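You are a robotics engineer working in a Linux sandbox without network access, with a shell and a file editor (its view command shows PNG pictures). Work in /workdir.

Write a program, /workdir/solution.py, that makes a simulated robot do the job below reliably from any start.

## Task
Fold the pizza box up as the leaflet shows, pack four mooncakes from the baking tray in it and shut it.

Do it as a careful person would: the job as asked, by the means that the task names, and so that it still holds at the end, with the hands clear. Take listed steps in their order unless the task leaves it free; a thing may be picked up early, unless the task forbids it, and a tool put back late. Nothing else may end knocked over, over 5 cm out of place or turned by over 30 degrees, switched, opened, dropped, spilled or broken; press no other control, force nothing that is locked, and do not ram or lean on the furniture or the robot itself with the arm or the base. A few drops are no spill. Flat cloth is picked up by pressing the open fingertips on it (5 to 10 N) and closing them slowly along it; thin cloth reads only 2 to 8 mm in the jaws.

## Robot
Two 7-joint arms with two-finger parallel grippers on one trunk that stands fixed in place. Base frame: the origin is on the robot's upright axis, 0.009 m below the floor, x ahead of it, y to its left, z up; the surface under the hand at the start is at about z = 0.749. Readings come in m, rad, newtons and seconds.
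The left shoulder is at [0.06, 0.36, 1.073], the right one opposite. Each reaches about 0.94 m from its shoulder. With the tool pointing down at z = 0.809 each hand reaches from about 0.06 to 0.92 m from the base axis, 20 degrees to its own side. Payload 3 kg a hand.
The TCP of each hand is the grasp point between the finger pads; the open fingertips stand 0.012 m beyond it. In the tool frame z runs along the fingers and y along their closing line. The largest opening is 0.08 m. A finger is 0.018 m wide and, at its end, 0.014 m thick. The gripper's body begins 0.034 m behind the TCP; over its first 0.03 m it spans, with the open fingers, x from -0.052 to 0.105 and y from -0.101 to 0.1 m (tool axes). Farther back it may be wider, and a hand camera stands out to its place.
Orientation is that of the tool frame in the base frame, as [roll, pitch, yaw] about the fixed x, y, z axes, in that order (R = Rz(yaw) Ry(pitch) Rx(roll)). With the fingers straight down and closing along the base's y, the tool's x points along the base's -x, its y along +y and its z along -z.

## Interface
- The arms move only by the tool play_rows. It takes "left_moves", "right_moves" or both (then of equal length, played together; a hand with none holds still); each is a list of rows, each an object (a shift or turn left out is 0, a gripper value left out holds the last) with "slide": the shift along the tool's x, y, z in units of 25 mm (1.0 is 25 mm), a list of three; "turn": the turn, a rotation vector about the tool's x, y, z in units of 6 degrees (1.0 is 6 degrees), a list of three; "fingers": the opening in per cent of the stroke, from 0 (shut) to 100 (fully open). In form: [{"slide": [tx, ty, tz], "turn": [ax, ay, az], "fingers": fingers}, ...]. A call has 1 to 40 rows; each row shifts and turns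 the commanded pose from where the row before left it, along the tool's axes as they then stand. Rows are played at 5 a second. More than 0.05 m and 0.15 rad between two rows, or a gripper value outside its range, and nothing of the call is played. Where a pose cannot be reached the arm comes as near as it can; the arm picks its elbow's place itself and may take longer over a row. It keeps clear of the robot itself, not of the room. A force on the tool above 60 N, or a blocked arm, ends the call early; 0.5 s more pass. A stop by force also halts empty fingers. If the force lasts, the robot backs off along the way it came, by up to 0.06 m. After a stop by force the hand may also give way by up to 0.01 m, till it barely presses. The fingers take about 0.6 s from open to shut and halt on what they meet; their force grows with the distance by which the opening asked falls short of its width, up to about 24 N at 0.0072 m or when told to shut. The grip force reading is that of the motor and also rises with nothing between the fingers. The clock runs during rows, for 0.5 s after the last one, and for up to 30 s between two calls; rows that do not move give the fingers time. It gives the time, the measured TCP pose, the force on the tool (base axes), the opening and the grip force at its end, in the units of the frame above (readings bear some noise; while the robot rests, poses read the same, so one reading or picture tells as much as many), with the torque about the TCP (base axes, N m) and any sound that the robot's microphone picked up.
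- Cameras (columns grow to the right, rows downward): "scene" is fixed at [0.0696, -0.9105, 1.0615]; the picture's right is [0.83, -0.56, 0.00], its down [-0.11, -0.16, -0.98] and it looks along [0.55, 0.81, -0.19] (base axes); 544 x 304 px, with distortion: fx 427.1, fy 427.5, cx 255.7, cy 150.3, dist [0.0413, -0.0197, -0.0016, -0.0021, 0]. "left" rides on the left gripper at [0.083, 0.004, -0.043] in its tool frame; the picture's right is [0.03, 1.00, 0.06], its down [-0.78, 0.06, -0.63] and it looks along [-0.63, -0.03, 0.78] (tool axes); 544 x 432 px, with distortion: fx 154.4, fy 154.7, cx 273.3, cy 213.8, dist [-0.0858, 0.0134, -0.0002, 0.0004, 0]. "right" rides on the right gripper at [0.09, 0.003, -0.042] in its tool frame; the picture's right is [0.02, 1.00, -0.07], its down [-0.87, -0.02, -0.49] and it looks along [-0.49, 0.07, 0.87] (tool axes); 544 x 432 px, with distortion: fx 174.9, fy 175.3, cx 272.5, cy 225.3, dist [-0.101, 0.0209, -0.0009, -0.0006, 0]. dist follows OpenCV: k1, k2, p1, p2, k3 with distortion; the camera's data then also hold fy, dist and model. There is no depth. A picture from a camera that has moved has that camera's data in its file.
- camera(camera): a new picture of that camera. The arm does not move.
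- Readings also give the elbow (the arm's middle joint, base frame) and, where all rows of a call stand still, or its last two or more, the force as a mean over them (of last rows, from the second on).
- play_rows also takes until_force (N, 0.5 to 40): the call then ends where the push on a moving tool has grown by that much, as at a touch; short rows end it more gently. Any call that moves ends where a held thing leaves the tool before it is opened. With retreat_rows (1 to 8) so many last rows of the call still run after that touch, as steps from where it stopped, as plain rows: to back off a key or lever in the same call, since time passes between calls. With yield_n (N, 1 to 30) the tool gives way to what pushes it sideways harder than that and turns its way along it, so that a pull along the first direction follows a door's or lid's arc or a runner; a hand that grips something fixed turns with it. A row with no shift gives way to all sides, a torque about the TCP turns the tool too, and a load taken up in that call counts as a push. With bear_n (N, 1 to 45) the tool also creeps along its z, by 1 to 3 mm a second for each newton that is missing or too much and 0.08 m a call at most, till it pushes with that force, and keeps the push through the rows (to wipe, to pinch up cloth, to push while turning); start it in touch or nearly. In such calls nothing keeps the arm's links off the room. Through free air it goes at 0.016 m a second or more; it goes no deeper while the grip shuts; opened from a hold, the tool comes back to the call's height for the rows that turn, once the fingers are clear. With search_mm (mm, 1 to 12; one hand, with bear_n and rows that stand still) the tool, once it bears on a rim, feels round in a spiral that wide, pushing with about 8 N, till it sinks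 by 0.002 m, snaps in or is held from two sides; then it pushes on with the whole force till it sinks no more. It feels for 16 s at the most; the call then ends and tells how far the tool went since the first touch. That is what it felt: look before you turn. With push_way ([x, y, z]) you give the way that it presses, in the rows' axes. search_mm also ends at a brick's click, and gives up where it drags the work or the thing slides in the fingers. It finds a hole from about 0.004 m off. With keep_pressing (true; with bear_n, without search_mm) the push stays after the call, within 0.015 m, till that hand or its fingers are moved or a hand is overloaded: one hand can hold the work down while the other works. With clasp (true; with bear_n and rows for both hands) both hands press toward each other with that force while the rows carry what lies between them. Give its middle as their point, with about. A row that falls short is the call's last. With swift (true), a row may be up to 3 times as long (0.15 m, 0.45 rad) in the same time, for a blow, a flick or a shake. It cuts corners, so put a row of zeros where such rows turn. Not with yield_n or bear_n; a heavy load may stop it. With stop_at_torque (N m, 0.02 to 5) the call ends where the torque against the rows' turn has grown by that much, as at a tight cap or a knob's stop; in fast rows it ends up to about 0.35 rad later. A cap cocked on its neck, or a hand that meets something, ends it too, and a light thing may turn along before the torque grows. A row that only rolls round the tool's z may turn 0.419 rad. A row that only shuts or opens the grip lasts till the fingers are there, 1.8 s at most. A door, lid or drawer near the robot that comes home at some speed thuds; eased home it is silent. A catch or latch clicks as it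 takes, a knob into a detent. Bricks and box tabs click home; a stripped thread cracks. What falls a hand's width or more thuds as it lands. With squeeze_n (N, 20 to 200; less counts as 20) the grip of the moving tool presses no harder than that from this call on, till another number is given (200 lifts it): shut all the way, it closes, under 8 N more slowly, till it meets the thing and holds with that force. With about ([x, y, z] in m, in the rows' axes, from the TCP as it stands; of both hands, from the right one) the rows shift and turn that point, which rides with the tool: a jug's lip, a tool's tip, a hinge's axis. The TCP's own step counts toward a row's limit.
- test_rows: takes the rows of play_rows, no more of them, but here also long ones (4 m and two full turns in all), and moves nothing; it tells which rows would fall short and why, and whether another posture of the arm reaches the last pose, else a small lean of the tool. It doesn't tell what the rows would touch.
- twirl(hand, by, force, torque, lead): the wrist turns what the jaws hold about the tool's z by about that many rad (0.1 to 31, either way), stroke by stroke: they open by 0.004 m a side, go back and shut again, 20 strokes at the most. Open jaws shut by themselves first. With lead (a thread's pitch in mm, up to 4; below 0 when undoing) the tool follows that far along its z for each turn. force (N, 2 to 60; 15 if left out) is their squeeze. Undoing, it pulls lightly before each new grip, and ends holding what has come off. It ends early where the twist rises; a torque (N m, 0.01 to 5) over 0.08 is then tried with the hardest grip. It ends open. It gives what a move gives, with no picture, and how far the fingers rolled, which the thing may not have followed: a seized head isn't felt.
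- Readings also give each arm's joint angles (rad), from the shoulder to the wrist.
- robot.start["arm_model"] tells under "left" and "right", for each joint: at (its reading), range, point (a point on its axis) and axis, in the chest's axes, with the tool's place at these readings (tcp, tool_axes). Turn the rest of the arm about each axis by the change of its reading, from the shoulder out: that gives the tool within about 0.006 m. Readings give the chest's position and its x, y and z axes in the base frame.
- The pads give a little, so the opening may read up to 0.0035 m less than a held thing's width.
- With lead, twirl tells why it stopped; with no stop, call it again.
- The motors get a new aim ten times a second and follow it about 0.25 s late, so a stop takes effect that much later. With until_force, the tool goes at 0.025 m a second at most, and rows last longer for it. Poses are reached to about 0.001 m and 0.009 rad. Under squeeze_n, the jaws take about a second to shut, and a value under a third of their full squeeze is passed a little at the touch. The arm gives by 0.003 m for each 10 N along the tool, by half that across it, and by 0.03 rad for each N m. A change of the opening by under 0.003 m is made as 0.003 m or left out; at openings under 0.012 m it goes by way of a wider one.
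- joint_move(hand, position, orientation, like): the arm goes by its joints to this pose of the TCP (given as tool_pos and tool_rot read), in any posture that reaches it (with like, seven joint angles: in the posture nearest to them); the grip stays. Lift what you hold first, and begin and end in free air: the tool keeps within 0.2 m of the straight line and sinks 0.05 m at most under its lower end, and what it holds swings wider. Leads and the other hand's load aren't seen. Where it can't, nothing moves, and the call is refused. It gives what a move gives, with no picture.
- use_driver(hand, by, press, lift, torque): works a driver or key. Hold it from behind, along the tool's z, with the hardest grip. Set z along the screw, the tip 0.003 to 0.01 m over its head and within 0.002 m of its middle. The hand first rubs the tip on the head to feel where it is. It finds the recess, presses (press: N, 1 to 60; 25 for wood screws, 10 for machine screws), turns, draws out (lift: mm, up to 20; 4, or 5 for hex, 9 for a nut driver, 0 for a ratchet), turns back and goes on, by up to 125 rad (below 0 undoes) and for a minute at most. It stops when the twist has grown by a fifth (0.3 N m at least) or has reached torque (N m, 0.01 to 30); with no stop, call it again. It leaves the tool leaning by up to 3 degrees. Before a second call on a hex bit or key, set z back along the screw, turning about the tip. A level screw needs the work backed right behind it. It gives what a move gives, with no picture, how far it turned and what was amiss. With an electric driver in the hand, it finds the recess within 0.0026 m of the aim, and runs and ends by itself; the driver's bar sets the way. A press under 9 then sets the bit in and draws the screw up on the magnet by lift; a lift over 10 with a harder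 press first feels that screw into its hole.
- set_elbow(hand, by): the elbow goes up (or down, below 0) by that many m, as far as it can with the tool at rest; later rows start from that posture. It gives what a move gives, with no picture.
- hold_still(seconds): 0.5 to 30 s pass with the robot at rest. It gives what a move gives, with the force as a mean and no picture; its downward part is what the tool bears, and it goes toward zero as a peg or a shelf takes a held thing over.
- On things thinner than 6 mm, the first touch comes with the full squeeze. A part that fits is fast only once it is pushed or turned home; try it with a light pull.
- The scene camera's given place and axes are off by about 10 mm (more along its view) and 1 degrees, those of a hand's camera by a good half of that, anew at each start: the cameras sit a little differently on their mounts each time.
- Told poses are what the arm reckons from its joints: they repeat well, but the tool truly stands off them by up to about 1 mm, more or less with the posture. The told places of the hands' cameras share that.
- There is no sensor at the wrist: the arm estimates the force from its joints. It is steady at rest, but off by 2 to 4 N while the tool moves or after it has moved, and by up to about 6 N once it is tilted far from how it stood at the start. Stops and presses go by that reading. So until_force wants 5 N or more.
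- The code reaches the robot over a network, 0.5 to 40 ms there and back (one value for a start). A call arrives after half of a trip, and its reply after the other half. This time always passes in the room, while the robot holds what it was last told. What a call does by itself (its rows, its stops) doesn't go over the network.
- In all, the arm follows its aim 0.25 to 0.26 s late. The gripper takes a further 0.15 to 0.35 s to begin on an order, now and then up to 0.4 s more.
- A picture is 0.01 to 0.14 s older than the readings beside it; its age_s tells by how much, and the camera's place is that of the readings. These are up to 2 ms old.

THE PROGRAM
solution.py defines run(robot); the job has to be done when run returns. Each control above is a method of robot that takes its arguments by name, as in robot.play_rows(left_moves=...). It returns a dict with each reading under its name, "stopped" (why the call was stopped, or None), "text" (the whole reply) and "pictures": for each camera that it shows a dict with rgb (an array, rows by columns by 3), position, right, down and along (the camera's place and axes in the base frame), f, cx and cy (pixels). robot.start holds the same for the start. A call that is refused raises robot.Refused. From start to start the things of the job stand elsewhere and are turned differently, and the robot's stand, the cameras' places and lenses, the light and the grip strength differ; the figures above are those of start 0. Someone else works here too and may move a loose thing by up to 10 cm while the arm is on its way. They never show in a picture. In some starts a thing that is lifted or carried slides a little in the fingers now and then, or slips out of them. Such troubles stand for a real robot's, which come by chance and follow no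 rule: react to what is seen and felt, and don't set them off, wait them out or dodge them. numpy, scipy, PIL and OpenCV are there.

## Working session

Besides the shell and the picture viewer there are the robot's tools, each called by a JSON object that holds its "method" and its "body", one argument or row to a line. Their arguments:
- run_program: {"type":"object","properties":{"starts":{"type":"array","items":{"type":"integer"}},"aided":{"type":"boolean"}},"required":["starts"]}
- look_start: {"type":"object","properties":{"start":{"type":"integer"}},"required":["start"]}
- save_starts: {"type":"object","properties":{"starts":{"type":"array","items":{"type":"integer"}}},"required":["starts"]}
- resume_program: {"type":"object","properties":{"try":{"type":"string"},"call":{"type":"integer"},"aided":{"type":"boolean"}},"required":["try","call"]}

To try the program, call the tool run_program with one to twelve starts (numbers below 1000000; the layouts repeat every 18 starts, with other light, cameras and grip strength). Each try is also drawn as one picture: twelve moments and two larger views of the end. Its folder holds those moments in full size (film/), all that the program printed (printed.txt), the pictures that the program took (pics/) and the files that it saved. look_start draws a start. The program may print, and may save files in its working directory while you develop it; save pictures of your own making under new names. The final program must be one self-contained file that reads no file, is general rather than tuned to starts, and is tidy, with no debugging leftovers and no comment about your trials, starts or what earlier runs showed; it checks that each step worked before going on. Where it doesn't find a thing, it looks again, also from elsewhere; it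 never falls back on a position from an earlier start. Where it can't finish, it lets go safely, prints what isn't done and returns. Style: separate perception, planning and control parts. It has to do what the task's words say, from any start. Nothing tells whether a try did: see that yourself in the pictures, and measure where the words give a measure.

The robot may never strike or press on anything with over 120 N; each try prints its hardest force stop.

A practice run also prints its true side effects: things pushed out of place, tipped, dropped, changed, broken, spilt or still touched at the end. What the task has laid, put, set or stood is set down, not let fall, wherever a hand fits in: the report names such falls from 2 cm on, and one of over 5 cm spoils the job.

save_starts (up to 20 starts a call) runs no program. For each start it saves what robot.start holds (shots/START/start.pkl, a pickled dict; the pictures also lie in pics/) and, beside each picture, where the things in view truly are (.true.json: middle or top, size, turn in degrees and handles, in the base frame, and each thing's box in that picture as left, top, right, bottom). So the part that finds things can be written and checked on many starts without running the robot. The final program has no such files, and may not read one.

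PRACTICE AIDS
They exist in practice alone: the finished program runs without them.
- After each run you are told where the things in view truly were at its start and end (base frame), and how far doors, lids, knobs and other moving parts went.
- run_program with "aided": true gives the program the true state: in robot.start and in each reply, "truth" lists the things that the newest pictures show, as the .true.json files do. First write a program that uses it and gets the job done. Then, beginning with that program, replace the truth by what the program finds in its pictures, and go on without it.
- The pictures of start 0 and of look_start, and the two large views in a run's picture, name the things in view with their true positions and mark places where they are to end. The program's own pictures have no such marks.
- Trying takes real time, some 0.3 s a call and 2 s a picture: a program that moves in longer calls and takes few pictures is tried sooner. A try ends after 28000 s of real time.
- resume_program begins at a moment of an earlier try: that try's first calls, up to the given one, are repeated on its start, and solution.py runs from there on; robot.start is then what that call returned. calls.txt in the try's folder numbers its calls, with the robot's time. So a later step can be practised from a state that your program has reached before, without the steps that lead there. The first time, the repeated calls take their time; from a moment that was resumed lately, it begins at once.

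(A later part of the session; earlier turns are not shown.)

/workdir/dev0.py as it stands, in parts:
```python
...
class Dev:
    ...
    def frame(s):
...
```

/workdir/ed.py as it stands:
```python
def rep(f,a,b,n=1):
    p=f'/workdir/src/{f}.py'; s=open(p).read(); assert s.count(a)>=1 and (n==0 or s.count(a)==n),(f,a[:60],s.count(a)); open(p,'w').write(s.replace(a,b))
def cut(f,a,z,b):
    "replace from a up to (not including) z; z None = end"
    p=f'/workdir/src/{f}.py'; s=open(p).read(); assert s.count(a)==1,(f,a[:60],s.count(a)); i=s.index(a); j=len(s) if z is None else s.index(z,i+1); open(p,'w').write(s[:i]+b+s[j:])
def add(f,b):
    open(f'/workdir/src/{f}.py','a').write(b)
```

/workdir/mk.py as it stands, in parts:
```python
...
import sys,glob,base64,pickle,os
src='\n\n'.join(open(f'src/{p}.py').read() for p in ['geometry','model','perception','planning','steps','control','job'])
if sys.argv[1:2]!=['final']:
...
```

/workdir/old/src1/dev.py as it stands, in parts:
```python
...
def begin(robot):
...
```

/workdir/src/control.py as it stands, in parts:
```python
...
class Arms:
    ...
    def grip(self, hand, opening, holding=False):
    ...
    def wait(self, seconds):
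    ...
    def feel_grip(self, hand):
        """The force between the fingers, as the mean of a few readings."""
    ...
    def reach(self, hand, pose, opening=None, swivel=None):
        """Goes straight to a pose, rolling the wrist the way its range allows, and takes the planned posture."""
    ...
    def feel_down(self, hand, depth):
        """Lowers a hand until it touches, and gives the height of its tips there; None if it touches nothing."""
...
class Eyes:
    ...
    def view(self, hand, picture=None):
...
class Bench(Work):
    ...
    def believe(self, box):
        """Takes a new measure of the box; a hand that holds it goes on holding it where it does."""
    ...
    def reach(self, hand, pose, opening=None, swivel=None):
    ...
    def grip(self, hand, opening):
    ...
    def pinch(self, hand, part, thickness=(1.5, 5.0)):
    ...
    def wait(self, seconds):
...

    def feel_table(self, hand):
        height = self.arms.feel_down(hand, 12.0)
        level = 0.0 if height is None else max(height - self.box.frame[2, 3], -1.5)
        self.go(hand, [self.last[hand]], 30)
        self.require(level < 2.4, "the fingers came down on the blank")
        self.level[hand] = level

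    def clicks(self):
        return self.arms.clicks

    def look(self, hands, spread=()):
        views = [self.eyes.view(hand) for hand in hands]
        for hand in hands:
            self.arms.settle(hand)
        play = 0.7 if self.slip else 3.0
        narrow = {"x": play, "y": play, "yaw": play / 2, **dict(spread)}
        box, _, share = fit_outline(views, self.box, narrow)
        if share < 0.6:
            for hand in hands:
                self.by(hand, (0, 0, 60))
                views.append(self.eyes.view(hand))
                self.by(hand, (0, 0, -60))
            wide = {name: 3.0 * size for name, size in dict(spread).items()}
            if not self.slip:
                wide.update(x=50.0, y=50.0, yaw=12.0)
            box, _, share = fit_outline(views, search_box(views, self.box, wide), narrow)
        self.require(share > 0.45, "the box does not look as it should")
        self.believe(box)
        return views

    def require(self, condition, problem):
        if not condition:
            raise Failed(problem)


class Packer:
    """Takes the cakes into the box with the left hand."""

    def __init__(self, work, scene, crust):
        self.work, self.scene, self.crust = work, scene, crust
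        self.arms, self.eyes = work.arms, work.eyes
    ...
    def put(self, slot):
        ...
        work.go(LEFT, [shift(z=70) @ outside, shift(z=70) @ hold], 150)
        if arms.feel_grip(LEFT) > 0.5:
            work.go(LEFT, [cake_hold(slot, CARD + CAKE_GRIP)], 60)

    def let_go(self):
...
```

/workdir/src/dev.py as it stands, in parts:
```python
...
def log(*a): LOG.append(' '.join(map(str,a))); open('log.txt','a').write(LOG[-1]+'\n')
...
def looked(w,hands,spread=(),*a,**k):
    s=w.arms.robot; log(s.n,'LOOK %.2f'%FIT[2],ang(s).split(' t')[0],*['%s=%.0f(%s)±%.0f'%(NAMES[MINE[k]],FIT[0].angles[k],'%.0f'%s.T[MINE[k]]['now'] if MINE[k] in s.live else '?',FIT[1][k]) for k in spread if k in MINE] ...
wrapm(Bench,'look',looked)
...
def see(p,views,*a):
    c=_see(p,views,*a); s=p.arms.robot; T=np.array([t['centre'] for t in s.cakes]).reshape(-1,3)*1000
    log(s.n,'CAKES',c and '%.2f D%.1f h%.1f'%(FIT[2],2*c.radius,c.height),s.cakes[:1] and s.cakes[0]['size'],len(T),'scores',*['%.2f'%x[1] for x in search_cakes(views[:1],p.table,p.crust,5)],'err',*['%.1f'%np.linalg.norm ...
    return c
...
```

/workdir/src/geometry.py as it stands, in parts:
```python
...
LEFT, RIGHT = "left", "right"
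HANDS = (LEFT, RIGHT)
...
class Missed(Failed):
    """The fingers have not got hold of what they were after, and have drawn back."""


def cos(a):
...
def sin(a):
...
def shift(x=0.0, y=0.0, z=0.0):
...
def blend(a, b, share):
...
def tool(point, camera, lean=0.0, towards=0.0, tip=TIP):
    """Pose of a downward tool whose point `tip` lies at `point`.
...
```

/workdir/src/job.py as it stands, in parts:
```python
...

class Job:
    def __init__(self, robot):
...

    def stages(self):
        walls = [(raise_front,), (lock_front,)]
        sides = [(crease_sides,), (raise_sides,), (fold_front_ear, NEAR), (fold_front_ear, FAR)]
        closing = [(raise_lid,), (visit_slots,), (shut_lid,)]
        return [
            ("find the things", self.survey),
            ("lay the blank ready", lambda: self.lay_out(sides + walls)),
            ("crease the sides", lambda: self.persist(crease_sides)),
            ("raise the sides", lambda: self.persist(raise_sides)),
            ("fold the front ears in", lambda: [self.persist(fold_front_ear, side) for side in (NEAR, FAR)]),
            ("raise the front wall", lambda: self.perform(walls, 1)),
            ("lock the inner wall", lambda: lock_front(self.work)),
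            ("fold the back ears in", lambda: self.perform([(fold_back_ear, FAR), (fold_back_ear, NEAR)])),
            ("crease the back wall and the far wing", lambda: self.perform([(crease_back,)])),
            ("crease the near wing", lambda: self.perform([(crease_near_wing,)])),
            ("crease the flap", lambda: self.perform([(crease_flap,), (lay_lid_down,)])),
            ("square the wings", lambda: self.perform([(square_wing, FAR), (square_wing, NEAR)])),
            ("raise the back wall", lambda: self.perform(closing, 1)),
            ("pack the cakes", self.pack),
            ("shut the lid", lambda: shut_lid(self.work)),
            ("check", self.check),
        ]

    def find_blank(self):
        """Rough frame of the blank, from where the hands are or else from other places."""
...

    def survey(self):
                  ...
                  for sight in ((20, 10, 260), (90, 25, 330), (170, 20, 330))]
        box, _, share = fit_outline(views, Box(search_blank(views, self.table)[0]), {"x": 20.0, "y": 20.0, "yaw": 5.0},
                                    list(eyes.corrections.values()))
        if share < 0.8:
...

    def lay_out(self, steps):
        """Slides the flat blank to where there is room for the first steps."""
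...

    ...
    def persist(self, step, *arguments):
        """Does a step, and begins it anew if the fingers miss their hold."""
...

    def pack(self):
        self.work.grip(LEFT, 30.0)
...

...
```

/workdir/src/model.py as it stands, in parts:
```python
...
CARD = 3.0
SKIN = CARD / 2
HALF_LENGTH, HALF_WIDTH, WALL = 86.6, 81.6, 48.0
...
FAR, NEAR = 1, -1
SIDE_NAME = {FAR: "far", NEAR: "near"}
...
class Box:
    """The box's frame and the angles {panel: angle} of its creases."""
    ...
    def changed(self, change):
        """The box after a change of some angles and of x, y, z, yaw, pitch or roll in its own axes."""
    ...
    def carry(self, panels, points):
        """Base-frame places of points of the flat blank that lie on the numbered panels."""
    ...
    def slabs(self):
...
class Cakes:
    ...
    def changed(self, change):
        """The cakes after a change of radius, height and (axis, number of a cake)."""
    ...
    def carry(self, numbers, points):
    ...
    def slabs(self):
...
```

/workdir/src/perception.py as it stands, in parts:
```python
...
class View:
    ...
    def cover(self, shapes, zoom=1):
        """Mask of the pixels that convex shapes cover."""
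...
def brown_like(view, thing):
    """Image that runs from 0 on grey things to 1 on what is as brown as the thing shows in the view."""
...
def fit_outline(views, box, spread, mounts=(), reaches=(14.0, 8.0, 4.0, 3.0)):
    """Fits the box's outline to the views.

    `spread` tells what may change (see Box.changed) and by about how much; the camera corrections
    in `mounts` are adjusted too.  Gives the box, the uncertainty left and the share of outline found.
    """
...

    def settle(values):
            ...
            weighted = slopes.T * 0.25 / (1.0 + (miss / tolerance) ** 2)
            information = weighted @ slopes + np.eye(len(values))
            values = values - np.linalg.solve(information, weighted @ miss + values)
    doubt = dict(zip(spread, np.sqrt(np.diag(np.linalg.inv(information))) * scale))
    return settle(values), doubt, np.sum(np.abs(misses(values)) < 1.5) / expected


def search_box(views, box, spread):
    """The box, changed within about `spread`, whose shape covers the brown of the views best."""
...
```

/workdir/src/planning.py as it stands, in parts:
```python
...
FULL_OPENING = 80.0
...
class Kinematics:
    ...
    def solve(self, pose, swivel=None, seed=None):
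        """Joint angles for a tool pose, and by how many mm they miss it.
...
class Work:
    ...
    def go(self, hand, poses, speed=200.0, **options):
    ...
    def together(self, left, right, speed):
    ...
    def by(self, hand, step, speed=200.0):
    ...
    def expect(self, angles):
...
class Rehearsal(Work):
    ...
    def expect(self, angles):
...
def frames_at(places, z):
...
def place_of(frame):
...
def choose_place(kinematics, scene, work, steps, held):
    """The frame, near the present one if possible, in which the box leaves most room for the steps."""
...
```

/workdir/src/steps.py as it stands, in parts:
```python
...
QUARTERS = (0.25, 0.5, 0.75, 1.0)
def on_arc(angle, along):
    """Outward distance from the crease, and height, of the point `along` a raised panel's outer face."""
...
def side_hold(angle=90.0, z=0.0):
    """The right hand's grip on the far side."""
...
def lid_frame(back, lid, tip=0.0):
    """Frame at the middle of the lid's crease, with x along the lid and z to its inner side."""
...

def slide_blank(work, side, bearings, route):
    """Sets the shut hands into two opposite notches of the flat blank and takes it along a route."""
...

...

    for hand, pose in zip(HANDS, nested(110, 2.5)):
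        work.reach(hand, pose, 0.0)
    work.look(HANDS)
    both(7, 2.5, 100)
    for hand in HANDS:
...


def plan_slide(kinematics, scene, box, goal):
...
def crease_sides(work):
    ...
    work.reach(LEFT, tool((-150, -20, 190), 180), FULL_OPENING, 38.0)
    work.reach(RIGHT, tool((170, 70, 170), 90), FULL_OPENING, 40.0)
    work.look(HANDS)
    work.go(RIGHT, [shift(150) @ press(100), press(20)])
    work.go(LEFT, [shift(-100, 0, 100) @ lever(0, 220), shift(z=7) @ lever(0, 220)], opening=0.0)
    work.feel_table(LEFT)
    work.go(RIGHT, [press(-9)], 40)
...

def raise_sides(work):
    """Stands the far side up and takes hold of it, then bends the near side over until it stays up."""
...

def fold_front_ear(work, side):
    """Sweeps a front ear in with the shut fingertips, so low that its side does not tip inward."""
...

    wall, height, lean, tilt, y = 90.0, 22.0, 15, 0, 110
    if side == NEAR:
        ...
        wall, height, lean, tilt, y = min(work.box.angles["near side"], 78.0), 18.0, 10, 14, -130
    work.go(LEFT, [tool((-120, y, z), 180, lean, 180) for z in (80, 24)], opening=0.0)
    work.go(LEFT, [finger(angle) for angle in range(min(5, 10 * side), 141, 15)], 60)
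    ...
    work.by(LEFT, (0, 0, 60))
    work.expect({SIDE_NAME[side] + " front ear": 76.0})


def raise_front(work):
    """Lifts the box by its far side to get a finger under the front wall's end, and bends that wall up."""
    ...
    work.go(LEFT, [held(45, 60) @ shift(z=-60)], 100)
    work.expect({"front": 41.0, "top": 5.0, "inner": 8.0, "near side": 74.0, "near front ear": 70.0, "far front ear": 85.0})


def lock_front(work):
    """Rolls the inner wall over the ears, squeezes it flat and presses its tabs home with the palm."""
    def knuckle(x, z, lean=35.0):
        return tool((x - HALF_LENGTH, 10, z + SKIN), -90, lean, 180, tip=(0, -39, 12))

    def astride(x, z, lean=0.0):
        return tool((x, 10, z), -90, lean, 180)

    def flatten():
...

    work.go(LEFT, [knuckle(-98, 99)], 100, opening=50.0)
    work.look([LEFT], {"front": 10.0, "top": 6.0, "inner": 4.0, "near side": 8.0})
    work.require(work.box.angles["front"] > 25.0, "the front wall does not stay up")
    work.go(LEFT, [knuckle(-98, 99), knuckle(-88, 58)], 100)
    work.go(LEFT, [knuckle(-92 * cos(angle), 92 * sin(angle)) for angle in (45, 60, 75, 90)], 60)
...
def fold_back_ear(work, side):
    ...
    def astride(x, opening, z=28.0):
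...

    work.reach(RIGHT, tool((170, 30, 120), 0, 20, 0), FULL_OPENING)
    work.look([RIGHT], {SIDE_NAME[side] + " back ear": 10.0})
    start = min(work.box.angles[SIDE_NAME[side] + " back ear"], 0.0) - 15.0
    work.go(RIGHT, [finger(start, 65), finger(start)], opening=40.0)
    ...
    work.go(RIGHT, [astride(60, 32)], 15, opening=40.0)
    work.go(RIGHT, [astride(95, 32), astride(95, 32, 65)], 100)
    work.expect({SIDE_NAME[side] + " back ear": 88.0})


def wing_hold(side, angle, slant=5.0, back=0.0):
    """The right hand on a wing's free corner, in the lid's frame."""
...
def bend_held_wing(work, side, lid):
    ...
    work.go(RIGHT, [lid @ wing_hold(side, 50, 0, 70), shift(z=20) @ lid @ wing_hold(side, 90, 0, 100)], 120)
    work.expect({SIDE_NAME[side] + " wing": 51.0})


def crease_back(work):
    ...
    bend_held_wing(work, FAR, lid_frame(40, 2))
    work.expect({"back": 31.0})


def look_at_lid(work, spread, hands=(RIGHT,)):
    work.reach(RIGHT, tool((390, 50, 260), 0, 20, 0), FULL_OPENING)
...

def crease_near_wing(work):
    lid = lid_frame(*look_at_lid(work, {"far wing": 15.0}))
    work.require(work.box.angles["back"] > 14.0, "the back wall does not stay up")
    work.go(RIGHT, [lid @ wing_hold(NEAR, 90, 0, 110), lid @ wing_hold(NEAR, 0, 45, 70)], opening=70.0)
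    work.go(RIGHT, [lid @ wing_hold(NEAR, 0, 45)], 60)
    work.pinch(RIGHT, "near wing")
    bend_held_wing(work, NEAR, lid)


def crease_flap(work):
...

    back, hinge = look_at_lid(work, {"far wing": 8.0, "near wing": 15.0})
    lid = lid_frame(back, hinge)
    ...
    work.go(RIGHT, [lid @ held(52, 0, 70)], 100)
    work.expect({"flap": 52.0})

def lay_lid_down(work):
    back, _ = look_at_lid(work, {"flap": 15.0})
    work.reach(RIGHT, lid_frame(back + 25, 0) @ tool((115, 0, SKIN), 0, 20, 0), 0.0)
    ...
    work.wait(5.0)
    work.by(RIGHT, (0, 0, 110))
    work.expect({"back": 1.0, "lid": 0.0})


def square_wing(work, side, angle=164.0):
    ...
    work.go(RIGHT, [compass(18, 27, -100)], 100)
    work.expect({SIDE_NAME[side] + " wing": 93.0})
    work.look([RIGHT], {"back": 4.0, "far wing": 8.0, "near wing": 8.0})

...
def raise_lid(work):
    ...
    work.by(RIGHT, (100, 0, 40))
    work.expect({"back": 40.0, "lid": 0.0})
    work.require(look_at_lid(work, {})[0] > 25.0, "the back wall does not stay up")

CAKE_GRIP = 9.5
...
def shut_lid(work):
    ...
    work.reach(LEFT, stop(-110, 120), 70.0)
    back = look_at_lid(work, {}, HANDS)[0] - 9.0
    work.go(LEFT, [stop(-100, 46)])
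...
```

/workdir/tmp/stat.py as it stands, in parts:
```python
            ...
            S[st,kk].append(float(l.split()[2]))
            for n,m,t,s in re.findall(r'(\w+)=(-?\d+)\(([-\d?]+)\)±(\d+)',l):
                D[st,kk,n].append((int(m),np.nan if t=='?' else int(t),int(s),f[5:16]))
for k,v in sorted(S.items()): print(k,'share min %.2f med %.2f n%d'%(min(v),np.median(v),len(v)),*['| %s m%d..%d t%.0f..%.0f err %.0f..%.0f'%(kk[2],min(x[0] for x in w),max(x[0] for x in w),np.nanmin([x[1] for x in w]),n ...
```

View /workdir/tmp/a.png

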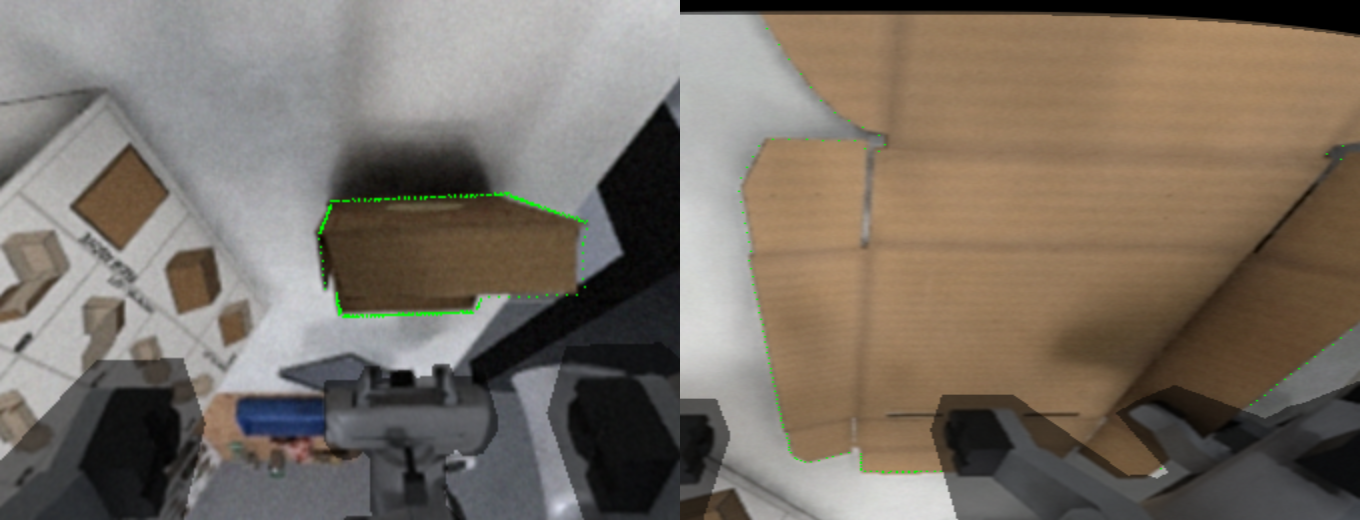

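```bash
cd /workdir && cat > tmp/q.py <<'EOF'
from ed import *
# perception
rep('perception',"in `mounts` are adjusted too.  Gives the box, the uncertainty left and the share of outline found.","in `mounts` are adjusted too.  Gives the box and the share of its outline that was found.")
rep('perception','''    doubt = dict(zip(spread, np.sqrt(np.diag(np.linalg.inv(information))) * scale))
    return settle(values), doubt, np.sum''','''    return settle(values), np.sum''')
rep('perception','''            information = weighted @ slopes + np.eye(len(values))
            values = values - np.linalg.solve(information, weighted @ miss + values)''','''            values = values - np.linalg.solve(weighted @ slopes + np.eye(len(values)), weighted @ miss + values)''')
cut('perception','def search_box(',None,'''def cover_scores(views, box, changes):
    """How well, in pixels, the box's shape covers the brown of the views after each of some changes."""
    browns = [(2.0 * brown_like(view, box) - 1.0) * view.clear for view in views]
    shapes = [box.changed(change).slabs() for change in changes]
    return [sum(np.sum(brown * view.cover(slabs)) for view, brown in zip(views, browns)) for slabs in shapes]


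def search_box(views, box, spread):
    """The box, changed within about `spread`, whose shape covers the brown of the views best."""
    middle, width = np.zeros(len(spread)), np.array(list(spread.values()))
    chance = np.random.default_rng(0)
    for _ in range(9):
        trials = middle + width * chance.normal(size=(160, len(spread)))
        best = trials[np.argsort(cover_scores(views, box, [dict(zip(spread, trial)) for trial in trials]))[-20:]]
        middle, width = best.mean(axis=0), 0.8 * best.std(axis=0) + 0.2 * width
    return box.changed(dict(zip(spread, middle)))
''')
rep('geometry','"""The fingers have not got hold of what they were after, and have drawn back."""','"""A step has not had its effect, and the hands stand so that it can be begun anew."""')
# planning
rep('planning','''    def require(self, condition, problem):
        """Ends the step unless the condition holds."""
''','''    def verify(self, hand, angles, spread=(), tolerance=15.0):
        """Looks whether a step has brought its panels to `angles`; if not, it has to be done again."""
        self.expect(angles)

    def require(self, condition, problem, outcome=Failed):
        """Ends the step unless the condition holds."""
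''')
# control
cut('control','''    def feel_table(self, hand):''','''class Packer''','''    def feel_table(self, hand):
        height = self.arms.feel_down(hand, 12.0)
        level = 0.0 if height is None else max(height - self.box.frame[2, 3], -1.5)
        self.go(hand, [self.last[hand]], 30)
        if level > 2.4:
            self.together(*([shift(z=100) @ self.last[each]] for each in HANDS), 100)
            raise Missed("the fingers came down on the blank")
        self.level[hand] = level

    def clicks(self):
        return self.arms.clicks

    def look(self, hands, spread=()):
        views = [self.eyes.view(hand) for hand in hands]
        for hand in hands:
            self.arms.settle(hand)
        play = 0.7 if self.slip else 3.0
        narrow = {"x": play, "y": play, "yaw": play / 2, **dict(spread)}
        box, share = fit_outline(views, self.box, narrow)
        if share < 0.6:
            for hand in hands:
                self.by(hand, (0, 0, 60))
                views.append(self.eyes.view(hand))
                self.by(hand, (0, 0, -60))
            wide = {name: 3.0 * size for name, size in narrow.items()}
            if not self.slip:
                wide.update(x=50.0, y=50.0, yaw=12.0)
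            near, far = (fit_outline(views, guess, narrow) for guess in (self.box, search_box(views, self.box, wide)))
            box, share = far if far[1] > near[1] + 0.1 else near
        self.require(share > 0.4, "the box does not look as it should")
        self.believe(Box(frames_at([place_of(box.frame)], self.box.frame[2, 3])[0], box.angles))
        return views

    def verify(self, hand, angles, spread=(), tolerance=15.0):
        before = self.box.angles
        self.expect(angles)
        views = self.look([hand], {**dict.fromkeys(angles, 10.0), **dict(spread)})
        for name, angle in angles.items():
            undone = {name: before[name] - self.box.angles[name]}
            if np.subtract(*cover_scores(views, self.box, [undone, {}])) > 100.0:
                self.box = self.box.changed(undone)
            short = np.sign(angle - before[name]) * (angle - self.box.angles[name])
            self.require(short < tolerance, "the %s has not stayed as it was folded" % name, Missed)

    def require(self, condition, problem, outcome=Failed):
        if not condition:
            raise outcome(problem)


''')
rep('control','''        if arms.feel_grip(LEFT) > 0.5:
            work.go(LEFT, [cake_hold(slot, CARD + CAKE_GRIP)], 60)''','''        if arms.feel_grip(LEFT) > 0.5:
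            work.look([LEFT])
            work.go(LEFT, [shift(z=70) @ hold, cake_hold(slot, CARD + CAKE_GRIP)], 60)''')
# steps
rep('steps','''    work.reach(RIGHT, tool((170, 70, 170), 90), FULL_OPENING, 40.0)
    work.look(HANDS)
''','''    work.reach(RIGHT, tool((170, 70, 170), 90), FULL_OPENING, 40.0)
    ready = place_of(work.box.frame)
    work.look(HANDS)
    work.require(np.all(np.abs(place_of(work.box.frame) - ready) < (15.0, 20.0, 5.0)), "the blank has been moved", Missed)
''')
cut('steps','def raise_sides(work):','def fold_front_ear(','''def raise_far_side(work):
    """Stands the far side up with a finger of the right hand, which then holds the box by it."""
    def scoop(y, z):
        return tool((50, y, z), 0, tip=(0, -30, 12))

    work.reach(RIGHT, scoop(125, 100), 60.0, 40.0)
    work.look([RIGHT], {"far side": 8.0, "near side": 4.0, "back": 2.0, "front": 2.0, "z": 2.0, "roll": 2.0})
    start = work.box.angles["far side"]
    work.require(start > 5.0, "the far side has not been creased")
    path = [(140.0, 60.0), (140.0, max(2.0, WALL * sin(start) - 9))]
    path += [(HALF_WIDTH + on_arc(angle, WALL - 2.5 * cos(angle))[0], max(2.0, WALL * sin(angle) - 9))
             for angle in np.linspace(start, 80.0, 9)]
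    work.go(RIGHT, [scoop(*point) for point in path[:2]], 100)
    work.go(RIGHT, [scoop(*point) for point in path[2:]], 50)
    work.grip(RIGHT, 24.0)
    work.go(RIGHT, [side_hold(z=23), side_hold()], 60)
    work.pinch(RIGHT, "far side")
    work.grip(LEFT, 50.0)
    work.go(RIGHT, [side_hold(z=-2)], 40)
    work.by(LEFT, (0, -25, 8), 100)
    work.by(LEFT, (0, -10, 35), 100)
    work.expect({"far side": 90.0, "near side": 15.0, "back": 0.0, "front": 0.0})


def raise_near_side(work):
    """Bends the near side over until it stays up."""
    def push(out, z):
        return tool((-20, -HALF_WIDTH - out, z), 180, 10, 180, tip=(0, 14, 12))

    work.go(LEFT, [push(58, 65), push(54, 12)], opening=0.0)
    work.go(LEFT, [push(40, 16), push(23, 32)] + [push(*on_arc(angle, 37)) for angle in (90, 110, 125, 135, 146)], 60)
    work.wait(6.0)
    work.go(LEFT, [push(*on_arc(angle, 37)) for angle in (135, 120, 100)] + [push(30, 35)], 80)
    work.go(LEFT, [tool((-60, -135, 90), 180, 10, 180), tool((-150, -50, 130), 180, 10, 180)], opening=FULL_OPENING)
    work.verify(LEFT, {"near side": 82.0}, {"near front ear": 10.0})


''')
cut('steps','''    wall, height, lean, tilt, y = 90.0''','''    work.go(LEFT, [tool((-120, y, z)''','''    wall, height, lean, tilt, y = {NEAR: (min(work.box.angles["near side"], 78.0), 18.0, 10.0, 14.0, -130.0),
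                                   FAR: (90.0, 22.0, 15.0, 0.0, 110.0)}[side]
''')
rep('steps','''work.expect({SIDE_NAME[side] + " front ear": 76.0})''','''work.verify(LEFT, {SIDE_NAME[side] + " front ear": 78.0}, {"near side": 6.0}, 25.0)''')
rep('steps','''    work.expect({"front": 41.0, "top": 5.0, "inner": 8.0, "near side": 74.0, "near front ear": 70.0, "far front ear": 85.0})
''','''    work.go(LEFT, [knuckle(-98, 99)], 100, opening=50.0)
    work.expect({"top": 5.0, "inner": 8.0, "near side": 74.0, "near front ear": 70.0, "far front ear": 85.0})
    work.verify(LEFT, {"front": 41.0}, {"top": 6.0, "inner": 4.0, "near side": 8.0})
''')
rep('steps','''    def knuckle(x, z, lean=35.0):
        return tool((x - HALF_LENGTH, 10, z + SKIN), -90, lean, 180, tip=(0, -39, 12))

''','')
rep('steps','''def raise_front(work):''','''def knuckle(x, z, lean=35.0):
    """The half open left hand with the back of a fingertip at (x, z) from the front wall's crease."""
    return tool((x - HALF_LENGTH, 10, z + SKIN), -90, lean, 180, tip=(0, -39, 12))


def raise_front(work):''')
rep('steps','''    work.go(LEFT, [knuckle(-98, 99)], 100, opening=50.0)
    work.look([LEFT], {"front": 10.0, "top": 6.0, "inner": 4.0, "near side": 8.0})
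    work.require(work.box.angles["front"] > 25.0, "the front wall does not stay up")
''','')
rep('steps','''    work.go(RIGHT, [astride(95, 32), astride(95, 32, 65)], 100)
    work.expect({SIDE_NAME[side] + " back ear": 88.0})''','''    work.go(RIGHT, [astride(95, 32), astride(95, 32, 65)], 100)
    work.go(RIGHT, [lookout], opening=FULL_OPENING)
    work.verify(RIGHT, {ear: 88.0}, tolerance=25.0)''')
rep('steps','''    work.reach(RIGHT, tool((170, 30, 120), 0, 20, 0), FULL_OPENING)
    work.look([RIGHT], {SIDE_NAME[side] + " back ear": 10.0})
    start = min(work.box.angles[SIDE_NAME[side] + " back ear"], 0.0) - 15.0''','''    ear, lookout = SIDE_NAME[side] + " back ear", tool((170, 30, 120), 0, 20, 0)
    work.reach(RIGHT, lookout, FULL_OPENING)
    work.look([RIGHT], {ear: 10.0})
    start = min(work.box.angles[ear], 0.0) - 15.0''')
cut('steps','def look_at_lid(','def crease_near_wing','')
rep('steps','''def wing_hold(side''','''LID_LOOKOUT = tool((390, 50, 260), 0, 20, 0)
LID_PLAY = {"back": 10.0, "lid": 4.0}


def look_at_lid(work, hands=(RIGHT,)):
    work.reach(RIGHT, LID_LOOKOUT, FULL_OPENING)
    work.look(hands, LID_PLAY)
    return work.box.angles["back"], work.box.angles["lid"]


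def verify_lid(work, angles):
    work.reach(RIGHT, LID_LOOKOUT, FULL_OPENING)
    work.verify(RIGHT, angles, LID_PLAY, 18.0)


def wing_hold(side''')
rep('steps','''    work.expect({SIDE_NAME[side] + " wing": 51.0})
''','')
rep('steps','''    work.expect({"back": 31.0})''','''    verify_lid(work, {"back": 32.0, "far wing": 51.0})''')
rep('steps','''    lid = lid_frame(*look_at_lid(work, {"far wing": 15.0}))
    work.require(work.box.angles["back"] > 14.0, "the back wall does not stay up")
''','''    lid = lid_frame(*look_at_lid(work))
''')
rep('steps','''    bend_held_wing(work, NEAR, lid)
''','''    bend_held_wing(work, NEAR, lid)
    verify_lid(work, {"near wing": 51.0})
''')
rep('steps','''look_at_lid(work, {"far wing": 8.0, "near wing": 15.0})''','look_at_lid(work)')
rep('steps','''    work.expect({"flap": 52.0})''','''    verify_lid(work, {"flap": 52.0})''')
rep('steps','''look_at_lid(work, {"flap": 15.0})''','look_at_lid(work)')
rep('steps','''    work.by(RIGHT, (0, 0, 110))
    work.expect({"back": 1.0, "lid": 0.0})''','''    work.by(RIGHT, (0, 0, 110))
    work.expect({"lid": 0.0})
    work.verify(RIGHT, {"back": 1.0}, {"back": 4.0, "flap": 8.0, "far wing": 8.0, "near wing": 8.0}, 8.0)''')
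rep('steps','''    work.expect({SIDE_NAME[side] + " wing": 93.0})
    work.look([RIGHT], {"back": 4.0, "far wing": 8.0, "near wing": 8.0})''','''    work.verify(RIGHT, {SIDE_NAME[side] + " wing": 93.0}, {"back": 4.0}, 5.0)''')
rep('steps','''    work.expect({"back": 40.0, "lid": 0.0})
    work.require(look_at_lid(work, {})[0] > 25.0, "the back wall does not stay up")''','''    verify_lid(work, {"back": 40.0})''')
rep('steps','look_at_lid(work, {}, HANDS)','look_at_lid(work, HANDS)')
# job
rep('job','box, _, share = fit_outline','box, share = fit_outline')
rep('job','''{"x": 20.0, "y": 20.0, "yaw": 5.0},
                                    list''','''{"x": 20.0, "y": 20.0, "yaw": 5.0},
                                 list''')
cut('job','    def stages(self):','    def find_blank','''    def stages(self):
        sides = [(raise_far_side,), (raise_near_side,)]
        ears = [(fold_front_ear, NEAR), (fold_front_ear, FAR)]
        walls = [(raise_front,), (lock_front,)]
        closing = [(raise_lid,), (visit_slots,), (shut_lid,)]
        return [
            ("find the things", self.survey),
            ("crease the sides", lambda: persist(self.begin, sides + ears + walls)),
            ("raise the sides", lambda: self.do(sides)),
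            ("fold the front ears in", lambda: self.do(ears)),
            ("raise the front wall", lambda: self.perform(walls, 1)),
            ("lock the inner wall", lambda: lock_front(self.work)),
            ("fold the back ears in", lambda: self.perform([(fold_back_ear, FAR), (fold_back_ear, NEAR)])),
            ("crease the back wall and the far wing", lambda: self.perform([(crease_back,)])),
            ("crease the near wing", lambda: self.perform([(crease_near_wing,)])),
            ("crease the flap", lambda: self.perform([(crease_flap,), (lay_lid_down,)])),
            ("square the wings", lambda: self.perform([(square_wing, FAR), (square_wing, NEAR)])),
            ("raise the back wall", lambda: self.perform(closing, 1)),
            ("pack the cakes", self.pack),
            ("shut the lid", lambda: shut_lid(self.work)),
            ("check", self.check),
        ]

''')
cut('job','    def lay_out(self, steps):','    def pack(self):','''    def begin(self, following):
        """Slides the flat blank to where there is room to crease it and for the following steps, and creases it."""
        work = self.work
        goal = choose_place(self.kinematics, self.scene, work, [(crease_sides,)] + following, held=False)
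        for _ in range(5):
            if np.any(np.abs(place_of(work.box.frame) - place_of(goal)) > (7.0, 12.0, 2.5)):
                with contextlib.suppress(Missed):
                    slide_blank(work, *plan_slide(self.kinematics, self.scene, work.box, goal))
        crease_sides(work)

    def do(self, steps):
        for step, *arguments in steps:
            persist(step, self.work, *arguments)

    def perform(self, steps, count=None):
        """Takes the held box to where the steps have room, and does the first `count` of them."""
        work = self.work
        goal = choose_place(self.kinematics, self.scene, work, steps, held=True)
        if not np.allclose(work.box.frame, goal, atol=0.01):
            work.carry([shift(z=4) @ blend(work.box.frame, goal, share) for share in (0.0,) + QUARTERS] + [goal])
        self.do(steps[:count])

''')
rep('job','''class Job:''','''def persist(step, *arguments):
    """Does a step, and begins it anew where it has not had its effect."""
    for _ in range(2):
        with contextlib.suppress(Missed):
            return step(*arguments)
    return step(*arguments)


class Job:''')
# steps: slide checks that the blank has not been moved
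rep('steps','''    ready = place_of(work.box.frame)
    work.look(HANDS)
    work.require(np.all(np.abs(place_of(work.box.frame) - ready) < (15.0, 20.0, 5.0)), "the blank has been moved", Missed)
''','''    look_at_blank(work)
''')
rep('steps','''        work.reach(hand, pose, 0.0)
    work.look(HANDS)
''','''        work.reach(hand, pose, 0.0)
    look_at_blank(work)
''')
rep('steps','''def slide_blank(''','''def look_at_blank(work):
    """Makes sure that the loose blank still lies where a step was planned for it."""
    planned = place_of(work.box.frame)
    work.look(HANDS)
    work.require(np.all(np.abs(place_of(work.box.frame) - planned) < (15.0, 20.0, 5.0)), "the blank was moved", Missed)


def slide_blank(''')
# dev
rep('dev',"'LOOK %.2f'%FIT[2]","'LOOK %.2f'%FIT[1]")
rep('dev',"%s=%.0f(%s)±%.0f'","%s=%.0f(%s)'")
rep('dev',",FIT[1][k])",")")
rep('dev',"%(FIT[2],2*c","%(FIT[1],2*c")
add('dev','''
_cs=cover_scores
def cover_scores(v,b,c):
    r=_cs(v,b,c)
    if len(c)==2: log('COVER',*c[0],'%.0f'%(r[0]-r[1]))
    return r
_mi=Missed.__init__
def mi(s,*a): log('MISSED',*a); _mi(s,*a)
Missed.__init__=mi
''')
EOF
./q tmp/q.py && ./mk.py && sed -i 's/±(\\d+)//; s/for n,m,t,s in/for n,m,t in/; s/,int(s),f/,f/; s/(1,13)/(1,12)/' tmp/stat.py && cat lk
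```

```text
#!/bin/bash
/workdir/lg $1 ${2:-6} ${3:-7} 230 | sed 's/[LR]BE-\?[0-9]* \?//g; s/\(BW\|LID\|LW\|RW\|FL\)-\?[0-9]* \?//g; s/\(LS\|RS\|LFE\|RFE\|FW\)\(88\|89\|90\|91\) //g' | cut -c1-${4:-130}
```

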